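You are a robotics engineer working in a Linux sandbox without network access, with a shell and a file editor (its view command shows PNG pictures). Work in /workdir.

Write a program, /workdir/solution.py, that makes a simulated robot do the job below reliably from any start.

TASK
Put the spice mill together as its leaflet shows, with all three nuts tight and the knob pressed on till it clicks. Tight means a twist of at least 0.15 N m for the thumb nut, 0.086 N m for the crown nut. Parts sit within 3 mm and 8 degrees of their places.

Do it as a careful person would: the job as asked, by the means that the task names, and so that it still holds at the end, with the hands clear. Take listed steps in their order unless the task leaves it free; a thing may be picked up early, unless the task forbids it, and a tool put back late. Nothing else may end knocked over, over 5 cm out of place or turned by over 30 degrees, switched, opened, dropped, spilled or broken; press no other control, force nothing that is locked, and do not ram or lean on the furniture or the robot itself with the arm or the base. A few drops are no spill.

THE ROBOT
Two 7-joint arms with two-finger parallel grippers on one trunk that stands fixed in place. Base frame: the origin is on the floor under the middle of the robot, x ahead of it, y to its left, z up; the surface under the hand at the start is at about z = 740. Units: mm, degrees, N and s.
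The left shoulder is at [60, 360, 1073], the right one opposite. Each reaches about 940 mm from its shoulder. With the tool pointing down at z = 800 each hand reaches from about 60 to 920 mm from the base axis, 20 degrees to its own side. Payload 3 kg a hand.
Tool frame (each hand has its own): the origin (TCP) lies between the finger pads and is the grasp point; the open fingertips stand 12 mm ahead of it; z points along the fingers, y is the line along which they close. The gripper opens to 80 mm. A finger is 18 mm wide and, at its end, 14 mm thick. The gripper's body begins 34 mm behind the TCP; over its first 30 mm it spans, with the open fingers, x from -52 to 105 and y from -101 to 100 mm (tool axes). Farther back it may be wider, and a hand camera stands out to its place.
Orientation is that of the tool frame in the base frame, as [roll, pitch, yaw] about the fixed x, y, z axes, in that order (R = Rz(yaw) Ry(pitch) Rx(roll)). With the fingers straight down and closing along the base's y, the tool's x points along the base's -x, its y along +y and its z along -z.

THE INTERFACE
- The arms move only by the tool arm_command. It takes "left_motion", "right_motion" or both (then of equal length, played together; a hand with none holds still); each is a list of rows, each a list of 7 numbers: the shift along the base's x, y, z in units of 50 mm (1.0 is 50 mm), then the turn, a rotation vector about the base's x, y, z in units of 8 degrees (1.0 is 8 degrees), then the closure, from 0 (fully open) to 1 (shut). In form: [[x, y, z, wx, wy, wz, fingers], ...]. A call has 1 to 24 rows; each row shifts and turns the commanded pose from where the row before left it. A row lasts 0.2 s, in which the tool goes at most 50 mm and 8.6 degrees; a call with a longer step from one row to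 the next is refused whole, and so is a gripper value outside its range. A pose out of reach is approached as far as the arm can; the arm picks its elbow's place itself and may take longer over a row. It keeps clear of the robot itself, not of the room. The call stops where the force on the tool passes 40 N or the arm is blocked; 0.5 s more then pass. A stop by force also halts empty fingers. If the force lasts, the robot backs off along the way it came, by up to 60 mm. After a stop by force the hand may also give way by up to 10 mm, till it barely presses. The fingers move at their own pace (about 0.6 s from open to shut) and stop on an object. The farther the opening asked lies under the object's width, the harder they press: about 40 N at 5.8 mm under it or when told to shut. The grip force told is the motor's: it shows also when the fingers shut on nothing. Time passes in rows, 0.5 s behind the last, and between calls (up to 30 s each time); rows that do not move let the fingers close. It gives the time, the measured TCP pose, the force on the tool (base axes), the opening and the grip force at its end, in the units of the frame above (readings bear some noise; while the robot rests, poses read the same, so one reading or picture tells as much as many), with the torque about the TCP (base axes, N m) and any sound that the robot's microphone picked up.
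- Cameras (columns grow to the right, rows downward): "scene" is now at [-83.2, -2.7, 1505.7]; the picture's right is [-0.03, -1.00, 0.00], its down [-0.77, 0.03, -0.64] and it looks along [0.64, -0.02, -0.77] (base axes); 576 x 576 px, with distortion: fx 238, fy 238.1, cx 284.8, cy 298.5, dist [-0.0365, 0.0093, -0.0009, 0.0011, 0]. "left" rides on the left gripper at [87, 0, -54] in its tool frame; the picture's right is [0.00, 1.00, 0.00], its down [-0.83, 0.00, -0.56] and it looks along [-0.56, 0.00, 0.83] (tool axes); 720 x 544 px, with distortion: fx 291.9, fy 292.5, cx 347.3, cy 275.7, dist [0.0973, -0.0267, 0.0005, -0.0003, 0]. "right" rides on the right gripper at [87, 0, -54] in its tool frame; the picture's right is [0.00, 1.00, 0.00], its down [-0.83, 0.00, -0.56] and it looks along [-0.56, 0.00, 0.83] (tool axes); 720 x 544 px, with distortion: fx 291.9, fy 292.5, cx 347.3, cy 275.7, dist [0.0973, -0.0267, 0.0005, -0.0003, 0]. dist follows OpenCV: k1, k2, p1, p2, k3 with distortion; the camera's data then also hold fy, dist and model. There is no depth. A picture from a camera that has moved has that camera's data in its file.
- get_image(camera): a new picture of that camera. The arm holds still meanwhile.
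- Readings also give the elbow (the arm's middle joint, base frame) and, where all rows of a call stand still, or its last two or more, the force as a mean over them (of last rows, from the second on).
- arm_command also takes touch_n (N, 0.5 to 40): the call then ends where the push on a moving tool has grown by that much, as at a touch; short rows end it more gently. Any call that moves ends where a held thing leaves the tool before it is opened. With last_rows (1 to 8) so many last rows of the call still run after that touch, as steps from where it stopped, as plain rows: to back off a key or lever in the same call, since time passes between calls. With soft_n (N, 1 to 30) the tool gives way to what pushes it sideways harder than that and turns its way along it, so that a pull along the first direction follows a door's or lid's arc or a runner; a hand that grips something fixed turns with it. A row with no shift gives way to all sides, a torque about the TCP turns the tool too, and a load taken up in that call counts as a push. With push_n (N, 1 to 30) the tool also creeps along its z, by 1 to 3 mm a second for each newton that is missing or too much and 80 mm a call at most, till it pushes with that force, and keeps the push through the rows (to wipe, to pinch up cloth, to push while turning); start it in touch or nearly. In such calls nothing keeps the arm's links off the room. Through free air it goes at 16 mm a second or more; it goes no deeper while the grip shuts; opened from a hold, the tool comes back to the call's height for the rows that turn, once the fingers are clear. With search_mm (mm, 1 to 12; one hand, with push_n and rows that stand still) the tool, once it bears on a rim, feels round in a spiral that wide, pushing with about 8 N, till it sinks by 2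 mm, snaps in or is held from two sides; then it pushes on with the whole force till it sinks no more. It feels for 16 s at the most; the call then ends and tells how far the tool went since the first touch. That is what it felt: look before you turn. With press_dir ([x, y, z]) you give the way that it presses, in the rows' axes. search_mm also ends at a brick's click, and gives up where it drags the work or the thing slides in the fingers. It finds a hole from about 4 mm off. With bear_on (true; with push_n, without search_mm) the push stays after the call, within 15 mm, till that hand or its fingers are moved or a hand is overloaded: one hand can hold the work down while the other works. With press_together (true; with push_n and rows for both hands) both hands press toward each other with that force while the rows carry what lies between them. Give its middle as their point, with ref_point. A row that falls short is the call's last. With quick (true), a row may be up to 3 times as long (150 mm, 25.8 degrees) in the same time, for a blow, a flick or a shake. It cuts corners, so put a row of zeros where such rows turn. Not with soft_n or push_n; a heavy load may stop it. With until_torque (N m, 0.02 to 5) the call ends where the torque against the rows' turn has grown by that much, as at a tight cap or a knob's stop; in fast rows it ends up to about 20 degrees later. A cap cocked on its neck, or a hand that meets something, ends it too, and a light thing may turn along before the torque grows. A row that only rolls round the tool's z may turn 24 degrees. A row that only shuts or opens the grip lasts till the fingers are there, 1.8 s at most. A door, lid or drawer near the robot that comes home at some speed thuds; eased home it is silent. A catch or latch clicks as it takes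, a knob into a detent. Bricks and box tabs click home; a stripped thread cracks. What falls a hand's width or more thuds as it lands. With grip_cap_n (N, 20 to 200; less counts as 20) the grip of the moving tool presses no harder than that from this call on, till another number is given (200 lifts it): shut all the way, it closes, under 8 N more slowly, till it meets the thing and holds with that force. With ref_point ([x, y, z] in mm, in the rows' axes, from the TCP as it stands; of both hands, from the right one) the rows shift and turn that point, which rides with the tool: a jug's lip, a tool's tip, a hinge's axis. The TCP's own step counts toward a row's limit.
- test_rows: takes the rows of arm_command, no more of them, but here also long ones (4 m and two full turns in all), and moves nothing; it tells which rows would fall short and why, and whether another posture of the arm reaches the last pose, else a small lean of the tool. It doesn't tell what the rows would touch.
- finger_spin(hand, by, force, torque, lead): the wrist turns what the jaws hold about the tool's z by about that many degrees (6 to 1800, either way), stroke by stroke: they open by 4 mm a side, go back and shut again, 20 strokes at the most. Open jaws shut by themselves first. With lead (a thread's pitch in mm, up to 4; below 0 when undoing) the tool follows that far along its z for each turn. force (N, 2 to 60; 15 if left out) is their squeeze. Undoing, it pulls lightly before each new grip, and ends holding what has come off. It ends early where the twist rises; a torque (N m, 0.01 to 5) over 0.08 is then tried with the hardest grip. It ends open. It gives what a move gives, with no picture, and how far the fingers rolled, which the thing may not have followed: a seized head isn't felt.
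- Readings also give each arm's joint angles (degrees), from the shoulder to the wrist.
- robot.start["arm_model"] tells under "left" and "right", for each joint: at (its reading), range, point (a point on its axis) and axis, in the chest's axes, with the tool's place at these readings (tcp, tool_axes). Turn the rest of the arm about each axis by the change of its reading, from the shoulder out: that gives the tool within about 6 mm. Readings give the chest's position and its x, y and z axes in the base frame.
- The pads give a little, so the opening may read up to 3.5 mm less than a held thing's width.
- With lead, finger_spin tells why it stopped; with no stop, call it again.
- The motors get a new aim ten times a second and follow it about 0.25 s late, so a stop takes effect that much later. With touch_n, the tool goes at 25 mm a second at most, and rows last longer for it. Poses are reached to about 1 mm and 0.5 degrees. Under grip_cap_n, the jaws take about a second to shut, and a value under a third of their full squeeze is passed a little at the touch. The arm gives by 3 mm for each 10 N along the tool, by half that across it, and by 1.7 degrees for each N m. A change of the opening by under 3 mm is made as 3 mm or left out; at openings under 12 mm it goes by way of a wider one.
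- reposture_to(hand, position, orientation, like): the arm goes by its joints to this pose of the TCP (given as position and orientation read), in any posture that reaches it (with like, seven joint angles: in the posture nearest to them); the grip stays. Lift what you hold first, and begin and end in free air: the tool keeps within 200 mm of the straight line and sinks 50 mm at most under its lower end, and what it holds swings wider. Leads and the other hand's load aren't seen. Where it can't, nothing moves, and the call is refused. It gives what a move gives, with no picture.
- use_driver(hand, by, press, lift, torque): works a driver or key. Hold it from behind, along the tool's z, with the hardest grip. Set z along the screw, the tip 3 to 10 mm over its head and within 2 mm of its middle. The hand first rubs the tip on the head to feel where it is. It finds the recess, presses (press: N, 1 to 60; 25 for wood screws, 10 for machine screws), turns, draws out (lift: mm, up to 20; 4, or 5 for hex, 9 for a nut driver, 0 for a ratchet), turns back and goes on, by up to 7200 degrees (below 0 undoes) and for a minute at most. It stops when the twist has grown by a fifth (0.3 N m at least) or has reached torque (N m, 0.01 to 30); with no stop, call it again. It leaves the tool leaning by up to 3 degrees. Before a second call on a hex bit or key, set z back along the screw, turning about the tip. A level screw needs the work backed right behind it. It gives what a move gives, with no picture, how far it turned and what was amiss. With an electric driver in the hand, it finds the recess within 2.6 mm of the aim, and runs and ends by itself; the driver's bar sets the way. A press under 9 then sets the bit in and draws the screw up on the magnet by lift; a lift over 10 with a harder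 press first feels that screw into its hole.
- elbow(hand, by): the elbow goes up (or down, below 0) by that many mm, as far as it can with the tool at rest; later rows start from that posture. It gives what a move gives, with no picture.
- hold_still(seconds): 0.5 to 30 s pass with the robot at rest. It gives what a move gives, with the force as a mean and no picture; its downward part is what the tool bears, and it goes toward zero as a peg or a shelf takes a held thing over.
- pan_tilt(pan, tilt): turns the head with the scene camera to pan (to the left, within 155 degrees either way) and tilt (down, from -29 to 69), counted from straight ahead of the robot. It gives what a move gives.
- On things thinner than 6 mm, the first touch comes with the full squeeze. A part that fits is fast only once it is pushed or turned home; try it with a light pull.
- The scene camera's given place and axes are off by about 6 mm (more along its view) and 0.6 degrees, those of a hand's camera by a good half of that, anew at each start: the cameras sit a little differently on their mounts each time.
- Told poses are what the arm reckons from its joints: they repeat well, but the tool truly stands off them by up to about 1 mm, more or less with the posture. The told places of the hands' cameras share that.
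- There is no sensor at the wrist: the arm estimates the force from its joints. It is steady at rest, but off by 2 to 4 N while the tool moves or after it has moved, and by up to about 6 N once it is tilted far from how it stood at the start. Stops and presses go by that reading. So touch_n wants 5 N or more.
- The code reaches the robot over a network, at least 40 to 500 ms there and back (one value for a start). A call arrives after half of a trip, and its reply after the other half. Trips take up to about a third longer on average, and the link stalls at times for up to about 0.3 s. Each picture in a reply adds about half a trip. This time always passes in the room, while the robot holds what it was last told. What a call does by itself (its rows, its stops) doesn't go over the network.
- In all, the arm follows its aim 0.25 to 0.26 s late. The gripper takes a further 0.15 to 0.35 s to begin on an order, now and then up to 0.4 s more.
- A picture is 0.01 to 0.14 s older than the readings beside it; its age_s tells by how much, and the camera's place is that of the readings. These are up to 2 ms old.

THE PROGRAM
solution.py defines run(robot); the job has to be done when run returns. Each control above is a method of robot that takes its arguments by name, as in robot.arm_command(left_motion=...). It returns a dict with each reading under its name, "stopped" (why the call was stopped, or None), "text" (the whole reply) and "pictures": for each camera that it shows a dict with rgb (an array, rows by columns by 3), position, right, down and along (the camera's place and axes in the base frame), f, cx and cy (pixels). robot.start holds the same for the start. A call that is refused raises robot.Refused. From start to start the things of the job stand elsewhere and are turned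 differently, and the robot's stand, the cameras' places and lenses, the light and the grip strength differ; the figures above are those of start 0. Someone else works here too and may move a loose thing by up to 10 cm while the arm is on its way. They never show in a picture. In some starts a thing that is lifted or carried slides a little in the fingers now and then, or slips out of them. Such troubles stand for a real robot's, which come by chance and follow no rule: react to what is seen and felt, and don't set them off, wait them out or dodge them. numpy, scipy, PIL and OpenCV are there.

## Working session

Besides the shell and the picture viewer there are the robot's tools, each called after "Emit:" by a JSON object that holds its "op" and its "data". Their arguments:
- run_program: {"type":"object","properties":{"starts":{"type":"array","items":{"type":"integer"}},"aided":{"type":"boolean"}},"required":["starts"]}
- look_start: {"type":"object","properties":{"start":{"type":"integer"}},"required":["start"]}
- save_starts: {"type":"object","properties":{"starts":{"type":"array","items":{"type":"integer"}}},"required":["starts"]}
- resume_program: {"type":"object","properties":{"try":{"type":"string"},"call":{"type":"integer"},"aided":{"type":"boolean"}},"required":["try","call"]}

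Start 0 reads:
time_s: 0.0
left_position: [569.7, 231.2, 1066.2]
left_orientation: [-180.0, 0.0, -180.0]
left_contact_force: [0.0, 0.0, 0.0]
left_ft_torque: [0.0, 0.0, 0.0]
left_grip_width: 79.9
left_grip_force: 0.0
left_joint angles: [6.7, -3.4, 7.4, 123.3, 0.5, 60.1, 13.9]
left_elbow: [121.1, 341.9, 1392.9]
right_position: [587.6, -194.4, 1044.2]
right_orientation: [180.0, 0.0, -179.9]
right_contact_force: [0.0, 0.0, 0.0]
right_ft_torque: [0.0, 0.0, 0.0]
right_grip_width: 79.9
right_grip_force: 0.1
right_joint angles: [12.7, 2.4, 4.8, 119.7, -0.2, 57.9, 17.6]
right_elbow: [152.1, -332.1, 1385.0]
chest position: [-0.1, -0.2, 1072.9]
chest axes: [[1.0, 0.0004, 0.0], [-0.0004, 1.0, 0.0], [0.0, 0.0, 1.0]]
head pan, tilt: [-1.9, 50.0]
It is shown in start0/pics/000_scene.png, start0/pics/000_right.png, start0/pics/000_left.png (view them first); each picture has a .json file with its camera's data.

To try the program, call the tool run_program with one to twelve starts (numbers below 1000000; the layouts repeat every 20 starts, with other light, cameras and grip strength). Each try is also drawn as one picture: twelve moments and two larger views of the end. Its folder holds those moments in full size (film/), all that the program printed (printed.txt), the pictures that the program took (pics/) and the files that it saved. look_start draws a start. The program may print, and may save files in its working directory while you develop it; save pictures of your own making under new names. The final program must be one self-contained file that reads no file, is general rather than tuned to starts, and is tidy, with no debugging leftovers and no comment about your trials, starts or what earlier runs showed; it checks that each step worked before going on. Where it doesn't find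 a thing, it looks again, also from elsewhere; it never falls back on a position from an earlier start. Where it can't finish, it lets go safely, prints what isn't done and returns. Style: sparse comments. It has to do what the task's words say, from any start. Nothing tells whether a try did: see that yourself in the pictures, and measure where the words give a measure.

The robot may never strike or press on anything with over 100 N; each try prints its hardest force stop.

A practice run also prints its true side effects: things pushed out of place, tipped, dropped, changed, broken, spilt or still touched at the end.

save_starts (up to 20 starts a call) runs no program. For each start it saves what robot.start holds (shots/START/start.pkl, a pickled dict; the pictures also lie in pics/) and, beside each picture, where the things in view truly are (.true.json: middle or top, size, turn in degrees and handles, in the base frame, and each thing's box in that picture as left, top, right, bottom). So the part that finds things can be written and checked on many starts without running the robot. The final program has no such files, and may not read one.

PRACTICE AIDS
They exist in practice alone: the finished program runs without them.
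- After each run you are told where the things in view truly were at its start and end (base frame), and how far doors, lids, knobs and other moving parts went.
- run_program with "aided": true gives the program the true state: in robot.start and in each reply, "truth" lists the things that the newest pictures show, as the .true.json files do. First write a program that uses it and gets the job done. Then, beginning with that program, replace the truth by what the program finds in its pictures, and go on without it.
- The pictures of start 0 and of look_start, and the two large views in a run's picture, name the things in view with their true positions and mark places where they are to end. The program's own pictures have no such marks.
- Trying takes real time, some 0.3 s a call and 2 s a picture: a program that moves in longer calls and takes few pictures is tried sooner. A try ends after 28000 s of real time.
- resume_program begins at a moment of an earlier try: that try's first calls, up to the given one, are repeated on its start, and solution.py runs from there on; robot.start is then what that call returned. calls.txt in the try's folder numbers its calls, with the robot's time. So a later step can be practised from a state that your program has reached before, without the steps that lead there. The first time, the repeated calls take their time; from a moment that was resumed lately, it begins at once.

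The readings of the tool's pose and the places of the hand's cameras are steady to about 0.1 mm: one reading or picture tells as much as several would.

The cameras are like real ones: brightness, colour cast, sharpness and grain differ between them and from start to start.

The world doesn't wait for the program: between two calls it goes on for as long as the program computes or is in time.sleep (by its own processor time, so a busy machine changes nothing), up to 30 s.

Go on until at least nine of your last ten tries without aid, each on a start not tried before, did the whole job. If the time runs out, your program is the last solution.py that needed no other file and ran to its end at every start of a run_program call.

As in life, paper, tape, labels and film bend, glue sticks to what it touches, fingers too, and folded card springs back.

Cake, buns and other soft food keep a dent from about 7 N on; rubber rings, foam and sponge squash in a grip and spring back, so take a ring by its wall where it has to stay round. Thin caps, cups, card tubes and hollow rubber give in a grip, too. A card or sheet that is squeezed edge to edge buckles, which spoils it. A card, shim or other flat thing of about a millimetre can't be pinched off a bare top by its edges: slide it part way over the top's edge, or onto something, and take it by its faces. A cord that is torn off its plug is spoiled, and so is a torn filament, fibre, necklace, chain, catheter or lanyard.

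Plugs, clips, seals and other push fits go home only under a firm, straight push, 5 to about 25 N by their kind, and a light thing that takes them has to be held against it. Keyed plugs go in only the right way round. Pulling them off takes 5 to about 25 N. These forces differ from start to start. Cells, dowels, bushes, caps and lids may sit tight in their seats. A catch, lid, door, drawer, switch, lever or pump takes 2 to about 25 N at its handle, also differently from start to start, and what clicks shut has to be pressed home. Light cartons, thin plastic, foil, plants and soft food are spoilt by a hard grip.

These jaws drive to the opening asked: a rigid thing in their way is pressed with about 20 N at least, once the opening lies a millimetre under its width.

```bash
cd /workdir; ls -laR . | head -50; nproc; free -g; python3 -c "import cv2, numpy, scipy; print(cv2.__version__, numpy.__version__, scipy.__version__)"; for f in start0/pics/*.json; do echo $f; cat $f; echo; done
```

```text
.:
total 16
drwxr-xr-x  4 agent agent 4096 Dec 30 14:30 .
drwxr-xr-x 22 root  root  4096 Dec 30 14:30 ..
drwxr-xr-x  2 agent agent 4096 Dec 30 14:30 pics
drwxr-xr-x  3 agent agent 4096 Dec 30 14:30 start0

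./pics:
total 8
drwxr-xr-x 2 agent agent 4096 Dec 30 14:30 .
drwxr-xr-x 4 agent agent 4096 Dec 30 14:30 ..

./start0:
total 12
drwxr-xr-x 3 agent agent 4096 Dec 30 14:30 .
drwxr-xr-x 4 agent agent 4096 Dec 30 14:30 ..
drwxr-xr-x 2 agent agent 4096 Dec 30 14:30 pics

./start0/pics:
total 1452
drwxr-xr-x 2 agent agent   4096 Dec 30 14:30 .
drwxr-xr-x 3 agent agent   4096 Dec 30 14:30 ..
-rw-r--r-- 1 agent agent    272 Jan  1  1970 000_left.json
-rw-r--r-- 1 agent agent 527092 Jan  1  1970 000_left.png
-rw-r--r-- 1 agent agent    274 Jan  1  1970 000_right.json
-rw-r--r-- 1 agent agent 471280 Jan  1  1970 000_right.png
-rw-r--r-- 1 agent agent    275 Jan  1  1970 000_scene.json
-rw-r--r-- 1 agent agent 462287 Jan  1  1970 000_scene.png
2
               total        used        free      shared  buff/cache   available
Mem:               3           0           3           0           0           3
Swap:              0           0           0
4.12.0 2.3.5 1.16.1
start0/pics/000_left.json
{"position": [483.1, 231.4, 1120.1], "right": [0.0004, 1.0, 0.0001], "down": [0.8272, -0.0003, 0.5619], "along": [0.5619, -0.0001, -0.8272], "f": 291.9, "cx": 347.3, "cy": 275.7, "fy": 292.5, "dist": [0.0973, -0.0267, 0.0005, -0.0003, 0], "model": "radial", "age_s": 0.04}
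start0/pics/000_right.json
{"position": [501.0, -194.5, 1097.9], "right": [-0.0003, 1.0, -0.0003], "down": [0.8272, 0.0004, 0.5619], "along": [0.5619, -0.0001, -0.8272], "f": 291.9, "cx": 347.3, "cy": 275.7, "fy": 292.5, "dist": [0.0973, -0.0267, 0.0005, -0.0003, 0], "model": "radial", "age_s": 0.04}
start0/pics/000_scene.json
{"position": [-83.2, -2.7, 1505.7], "right": [-0.0331, -0.9995, 0.0], "down": [-0.7653, 0.0253, -0.6431], "along": [0.6428, -0.0213, -0.7657], "f": 238.0, "cx": 284.8, "cy": 298.5, "fy": 238.1, "dist": [-0.0365, 0.0093, -0.0009, 0.0011, 0], "model": "radial", "age_s": 0.034}
```

View /workdir/start0/pics/000_scene.png

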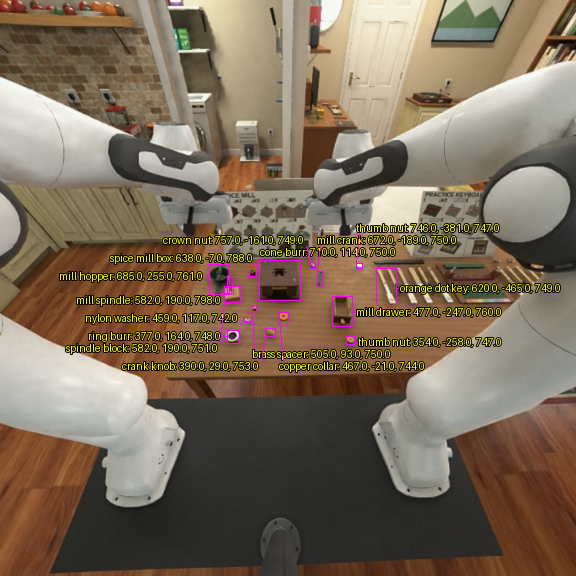

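View /workdir/start0/pics/000_right.png

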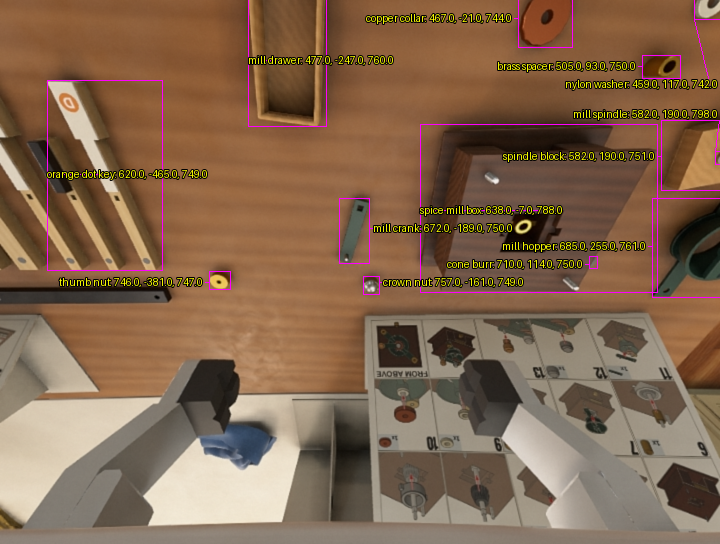

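View /workdir/start0/pics/000_left.png

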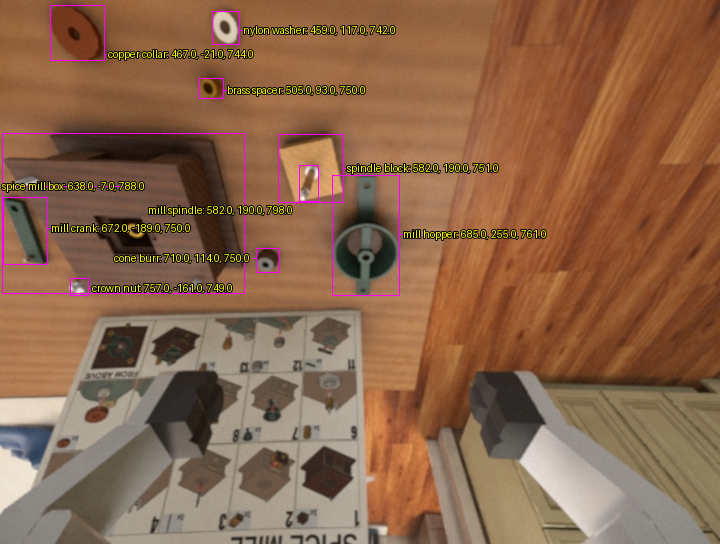

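Emit:
{"op": "save_starts", "data": {"starts": [0,1,2,3,4,5,6,7,8,9,10,11,12,13,14,15,16,17,18,19]}}

```text
shots/0: start.pkl, pics/000_scene.true.json, pics/000_right.true.json, pics/000_left.true.json
shots/1: start.pkl, pics/000_scene.true.json, pics/000_right.true.json, pics/000_left.true.json
shots/2: start.pkl, pics/000_scene.true.json, pics/000_right.true.json, pics/000_left.true.json
shots/3: start.pkl, pics/000_scene.true.json, pics/000_right.true.json, pics/000_left.true.json
shots/4: start.pkl, pics/000_scene.true.json, pics/000_right.true.json, pics/000_left.true.json
shots/5: start.pkl, pics/000_scene.true.json, pics/000_right.true.json, pics/000_left.true.json
shots/6: start.pkl, pics/000_scene.true.json, pics/000_right.true.json, pics/000_left.true.json
shots/7: start.pkl, pics/000_scene.true.json, pics/000_right.true.json, pics/000_left.true.json
shots/8: start.pkl, pics/000_scene.true.json, pics/000_right.true.json, pics/000_left.true.json
shots/9: start.pkl, pics/000_scene.true.json, pics/000_right.true.json, pics/000_left.true.json
shots/10: start.pkl, pics/000_scene.true.json, pics/000_right.true.json, pics/000_left.true.json
shots/11: start.pkl, pics/000_scene.true.json, pics/000_right.true.json, pics/000_left.true.json
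shots/12: start.pkl, pics/000_scene.true.json, pics/000_right.true.json, pics/000_left.true.json
shots/13: start.pkl, pics/000_scene.true.json, pics/000_right.true.json, pics/000_left.true.json
shots/14: start.pkl, pics/000_scene.true.json, pics/000_right.true.json, pics/000_left.true.json
shots/15: start.pkl, pics/000_scene.true.json, pics/000_right.true.json, pics/000_left.true.json
shots/16: start.pkl, pics/000_scene.true.json, pics/000_right.true.json, pics/000_left.true.json
shots/17: start.pkl, pics/000_scene.true.json, pics/000_right.true.json, pics/000_left.true.json
shots/18: start.pkl, pics/000_scene.true.json, pics/000_right.true.json, pics/000_left.true.json
shots/19: start.pkl, pics/000_scene.true.json, pics/000_right.true.json, pics/000_left.true.json
```

Emit:
{"op": "look_start", "data": {"start": 1}}

```text
time_s: 0.0
left_position: [510.9, 239.9, 1057.2]
left_orientation: [180.0, -0.1, -179.9]
left_contact_force: [0.0, 0.0, 0.0]
left_ft_torque: [0.0, 0.0, 0.0]
left_grip_width: 80.1
left_grip_force: 0.1
left_joint angles: [8.2, -13.0, 6.4, 135.1, 1.7, 57.8, 13.7]
left_elbow: [68.1, 349.9, 1398.9]
right_position: [677.5, -153.8, 1051.1]
right_orientation: [180.0, -0.1, -179.9]
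right_contact_force: [0.0, 0.0, 0.0]
right_ft_torque: [0.0, 0.0, 0.0]
right_grip_width: 80.1
right_grip_force: 0.1
right_joint angles: [14.1, 19.0, 5.0, 96.0, -1.8, 65.2, 19.5]
right_elbow: [233.0, -309.2, 1345.0]
chest position: [-0.0, -0.1, 1073.2]
chest axes: [[1.0, 0.0, 0.0], [0.0, 1.0, 0.0], [0.0, 0.0, 1.0]]
head pan, tilt: [0.8, 57.5]
pictures: runs/002_start1/pics/000_scene.png, runs/002_start1/pics/000_right.png, runs/002_start1/pics/000_left.png
```

```bash
cd /workdir; ls shots/0 shots/0/pics; cat shots/0/pics/000_scene.true.json; echo; python3 -c "
import pickle
s=pickle.load(open('shots/0/start.pkl','rb'))
for k,v in s.items():
    if k=='pictures':
        for c,p in v.items():
            print(c,{a:(b if a!='rgb' else b.shape) for a,b in p.items()})
    else: print(k,v)
"
```

```text
shots/0:
pics
start.pkl

shots/0/pics:
000_left.json
000_left.png
000_left.true.json
000_right.json
000_right.png
000_right.true.json
000_scene.json
000_scene.png
000_scene.true.json
{"time_s": 0.0, "things": [{"name": "spice mill box", "centre": [638.0, -7.0, 788.0], "size": [170.0, 170.0, 96.0], "yaw": -90.0, "tilt": 0, "foot_top_z": [740.0, 836.0], "box": [259, 260, 300, 300]}, {"name": "mill drawer", "centre": [477.0, -247.0, 760.0], "size": [64.0, 129.0, 40.0], "yaw": -96.0, "tilt": 0, "foot_top_z": [740.0, 780.0], "box": [332, 296, 352, 326]}, {"name": "mill spindle", "centre": [582.0, 190.0, 798.0], "size": [15.0, 15.0, 104.0], "yaw": -78.0, "tilt": 0, "foot_top_z": [746.0, 850.0], "box": [227, 277, 233, 293]}, {"name": "cone burr", "centre": [710.0, 114.0, 750.0], "size": [30.0, 30.0, 20.0], "yaw": 2.0, "tilt": 0, "foot_top_z": [740.0, 760.0], "box": [249, 269, 256, 276]}, {"name": "ring burr", "centre": [377.0, 164.0, 748.0], "size": [56.0, 45.0, 16.0], "yaw": -123.0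, "tilt": 0, "foot_top_z": [740.0, 756.0], "box": [227, 330, 239, 343]}, {"name": "brass spacer", "centre": [505.0, 93.0, 750.0], "size": [16.0, 16.0, 20.0], "yaw": 91.0, "tilt": 0, "foot_top_z": [740.0, 760.0], "box": [252, 305, 256, 311]}, {"name": "mill hopper", "centre": [685.0, 255.0, 761.0], "size": [147.0, 147.0, 42.0], "yaw": -135.0, "tilt": 0, "foot_top_z": [740.0, 782.0], "box": [209, 264, 229, 294]}, {"name": "nylon washer", "centre": [459.0, 117.0, 742.0], "size": [22.0, 22.0, 5.0], "yaw": -116.0, "tilt": 0, "foot_top_z": [740.0, 745.0], "box": [244, 317, 250, 322]}, {"name": "copper collar", "centre": [467.0, -21.0, 744.0], "size": [38.0, 38.0, 8.0], "yaw": -160.0, "tilt": 0, "foot_top_z": [740.0, 748.0], "box": [279, 312, 288, 321]}, {"name": "mill crank", "centre": [672.0, -189.0, 750.0], "size": [92.0, 18.0, 20.0], "yaw": -15.0, "tilt": 0, "foot_top_z": [740.0, 760.0], "box": [317, 271, 323, 286]}, {"name": "thumb nut", "centre": [746.0, -381.0, 747.0], "size": [25.0, 25.0, 14.0], "yaw": 179.0, "tilt": 0, "foot_top_z": [740.0, 754.0], "box": [356, 263, 362, 268]}, {"name": "thumb nut", "centre": [354.0, -258.0, 747.0], "size": [25.0, 25.0, 14.0], "yaw": -119.0, "tilt": 0, "foot_top_z": [740.0, 754.0], "box": [346, 336, 354, 344]}, {"name": "crown nut", "centre": [757.0, -161.0, 749.0], "size": [23.0, 23.0, 19.0], "yaw": -36.0, "tilt": 0, "foot_top_z": [740.0, 759.0], "box": [310, 262, 315, 268]}, {"name": "crank knob", "centre": [390.0, 29.0, 753.0], "size": [26.0, 26.0, 34.0], "yaw": -136.0, "tilt": 90, "foot_top_z": [740.0, 766.0], "box": [265, 328, 275, 336]}, {"name": "spindle block", "centre": [582.0, 190.0, 751.0], "size": [60.0, 60.0, 22.0], "yaw": -78.0, "tilt": 0, "foot_top_z": [740.0, 762.0], "box": [224, 286, 240, 302]}, {"name": "orange dot key",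 "centre": [620.0, -465.0, 749.0], "size": [22.0, 211.0, 18.0], "yaw": -90.0, "tilt": 0, "foot_top_z": [740.0, 758.0], "box": [376, 268, 396, 305]}]}
stopped None
text time_s: 0.0
left_position: [569.7, 231.2, 1066.2]
left_orientation: [-180.0, 0.0, -180.0]
left_contact_force: [0.0, 0.0, 0.0]
left_ft_torque: [0.0, 0.0, 0.0]
left_grip_width: 79.9
left_grip_force: 0.0
left_joint angles: [6.7, -3.4, 7.4, 123.3, 0.5, 60.1, 13.9]
left_elbow: [121.1, 341.9, 1392.9]
right_position: [587.6, -194.4, 1044.2]
right_orientation: [180.0, 0.0, -179.9]
right_contact_force: [0.0, 0.0, 0.0]
right_ft_torque: [0.0, 0.0, 0.0]
right_grip_width: 79.9
right_grip_force: 0.1
right_joint angles: [12.7, 2.4, 4.8, 119.7, -0.2, 57.9, 17.6]
right_elbow: [152.1, -332.1, 1385.0]
chest position: [-0.1, -0.2, 1072.9]
chest axes: [[1.0, 0.0004, 0.0], [-0.0004, 1.0, 0.0], [0.0, 0.0, 1.0]]
head pan, tilt: [-1.9, 50.0]
time_s 0.0
left_position [569.7, 231.2, 1066.2]
left_orientation [-180.0, 0.0, -180.0]
left_contact_force [0.0, 0.0, 0.0]
left_ft_torque [0.0, 0.0, 0.0]
left_grip_width 79.9
left_grip_force 0.0
left_joint angles [6.7, -3.4, 7.4, 123.3, 0.5, 60.1, 13.9]
left_elbow [121.1, 341.9, 1392.9]
right_position [587.6, -194.4, 1044.2]
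right_orientation [180.0, 0.0, -179.9]
right_contact_force [0.0, 0.0, 0.0]
right_ft_torque [0.0, 0.0, 0.0]
right_grip_width 79.9
right_grip_force 0.1
right_joint angles [12.7, 2.4, 4.8, 119.7, -0.2, 57.9, 17.6]
right_elbow [152.1, -332.1, 1385.0]
chest position [-0.1, -0.2, 1072.9]
chest axes [[1.0, 0.0004, 0.0], [-0.0004, 1.0, 0.0], [0.0, 0.0, 1.0]]
head pan, tilt [-1.9, 50.0]
scene {'position': array([ -83.2,   -2.7, 1505.7]), 'right': array([-0.0331, -0.9995,  0.    ]), 'down': array([-0.7653,  0.0253, -0.6431]), 'along': array([ 0.6428, -0.0213, -0.7657]), 'f': 238.0, 'cx': 284.8, 'cy': 298.5, 'fy': 238.1, 'dist': array([-0.0365,  0.0093, -0.0009,  0.0011,  0.    ]), 'model': 'radial', 'age_s': 0.034, 'rgb': (576, 576, 3)}
right {'position': array([ 501. , -194.5, 1097.9]), 'right': array([-3.e-04,  1.e+00, -3.e-04]), 'down': array([8.272e-01, 4.000e-04, 5.619e-01]), 'along': array([ 5.619e-01, -1.000e-04, -8.272e-01]), 'f': 291.9, 'cx': 347.3, 'cy': 275.7, 'fy': 292.5, 'dist': array([ 0.0973, -0.0267,  0.0005, -0.0003,  0.    ]), 'model': 'radial', 'age_s': 0.04, 'rgb': (544, 720, 3)}
left {'position': array([ 483.1,  231.4, 1120.1]), 'right': array([4.e-04, 1.e+00, 1.e-04]), 'down': array([ 8.272e-01, -3.000e-04,  5.619e-01]), 'along': array([ 5.619e-01, -1.000e-04, -8.272e-01]), 'f': 291.9, 'cx': 347.3, 'cy': 275.7, 'fy': 292.5, 'dist': array([ 0.0973, -0.0267,  0.0005, -0.0003,  0.    ]), 'model': 'radial', 'age_s': 0.04, 'rgb': (544, 720, 3)}
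arm_model {'left': {'at': [6.74, -3.39, 7.35, 123.27, 0.47, 60.08, 13.85], 'range': [[-164.0, 164.0], [-99.0, 99.0], [-164.0, 164.0], [6.0, 174.0], [-164.0, 164.0], [-33.0, 179.0], [-209.0, 119.0]], 'point': [[60.0, 360.0, 0.0], [60.0, 360.0, 0.0], [41.5, 362.2, 315.4], [121.3, 342.1, 320.3], [484.3, 252.1, 200.3], [484.3, 252.1, 200.3], [569.8, 231.1, 93.3]], 'axis': [[0.0, 0.0, -1.0], [0.1173, 0.9931, 0.0], [0.0586, -0.0069, -0.9983], [0.2432, 0.97, 0.0076], [-0.8416, 0.2071, 0.4987], [0.2392, 0.971, 0.0004], [-0.0002, -0.0004, 1.0]], 'slides': [False, False, False, False, False, False, False], 'tcp': [569.8, 231.1, -6.7], 'tool_axes': [[-1.0, -0.0003, -0.0002], [-0.0003, 1.0, 0.0004], [0.0002, 0.0004, -1.0]]}, 'right': {'at': [12.71, 2.42, 4.76, 119.66, -0.25, 57.92, 17.55], 'range': [[-164.0, 164.0], [-99.0, 99.0], [-164.0, 164.0], [6.0, 174.0], [-164.0, 164.0], [-33.0, 179.0], [-209.0, 119.0]], 'point': [[60.0, -360.0, 0.0], [60.0, -360.0, 0.0], [73.0, -357.1, 315.7], [151.6, -332.3, 312.2], [503.7, -221.1, 178.2], [503.7, -221.1, 178.2], [587.6, -194.5, 71.2]], 'axis': [[0.0, 0.0, 1.0], [-0.22, 0.9755, 0.0], [0.0412, 0.0093, 0.9991], [-0.3, 0.9539, 0.0035], [0.8078, 0.256, -0.531], [-0.3022, 0.9532, -0.0002], [0.0001, -0.0001, -1.0]], 'slides': [False, False, False, False, False, False, False], 'tcp': [587.6, -194.5, -28.8], 'tool_axes': [[-1.0, -0.0007, -0.0001], [-0.0007, 1.0, -0.0001], [0.0001, -0.0001, -1.0]]}}
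```

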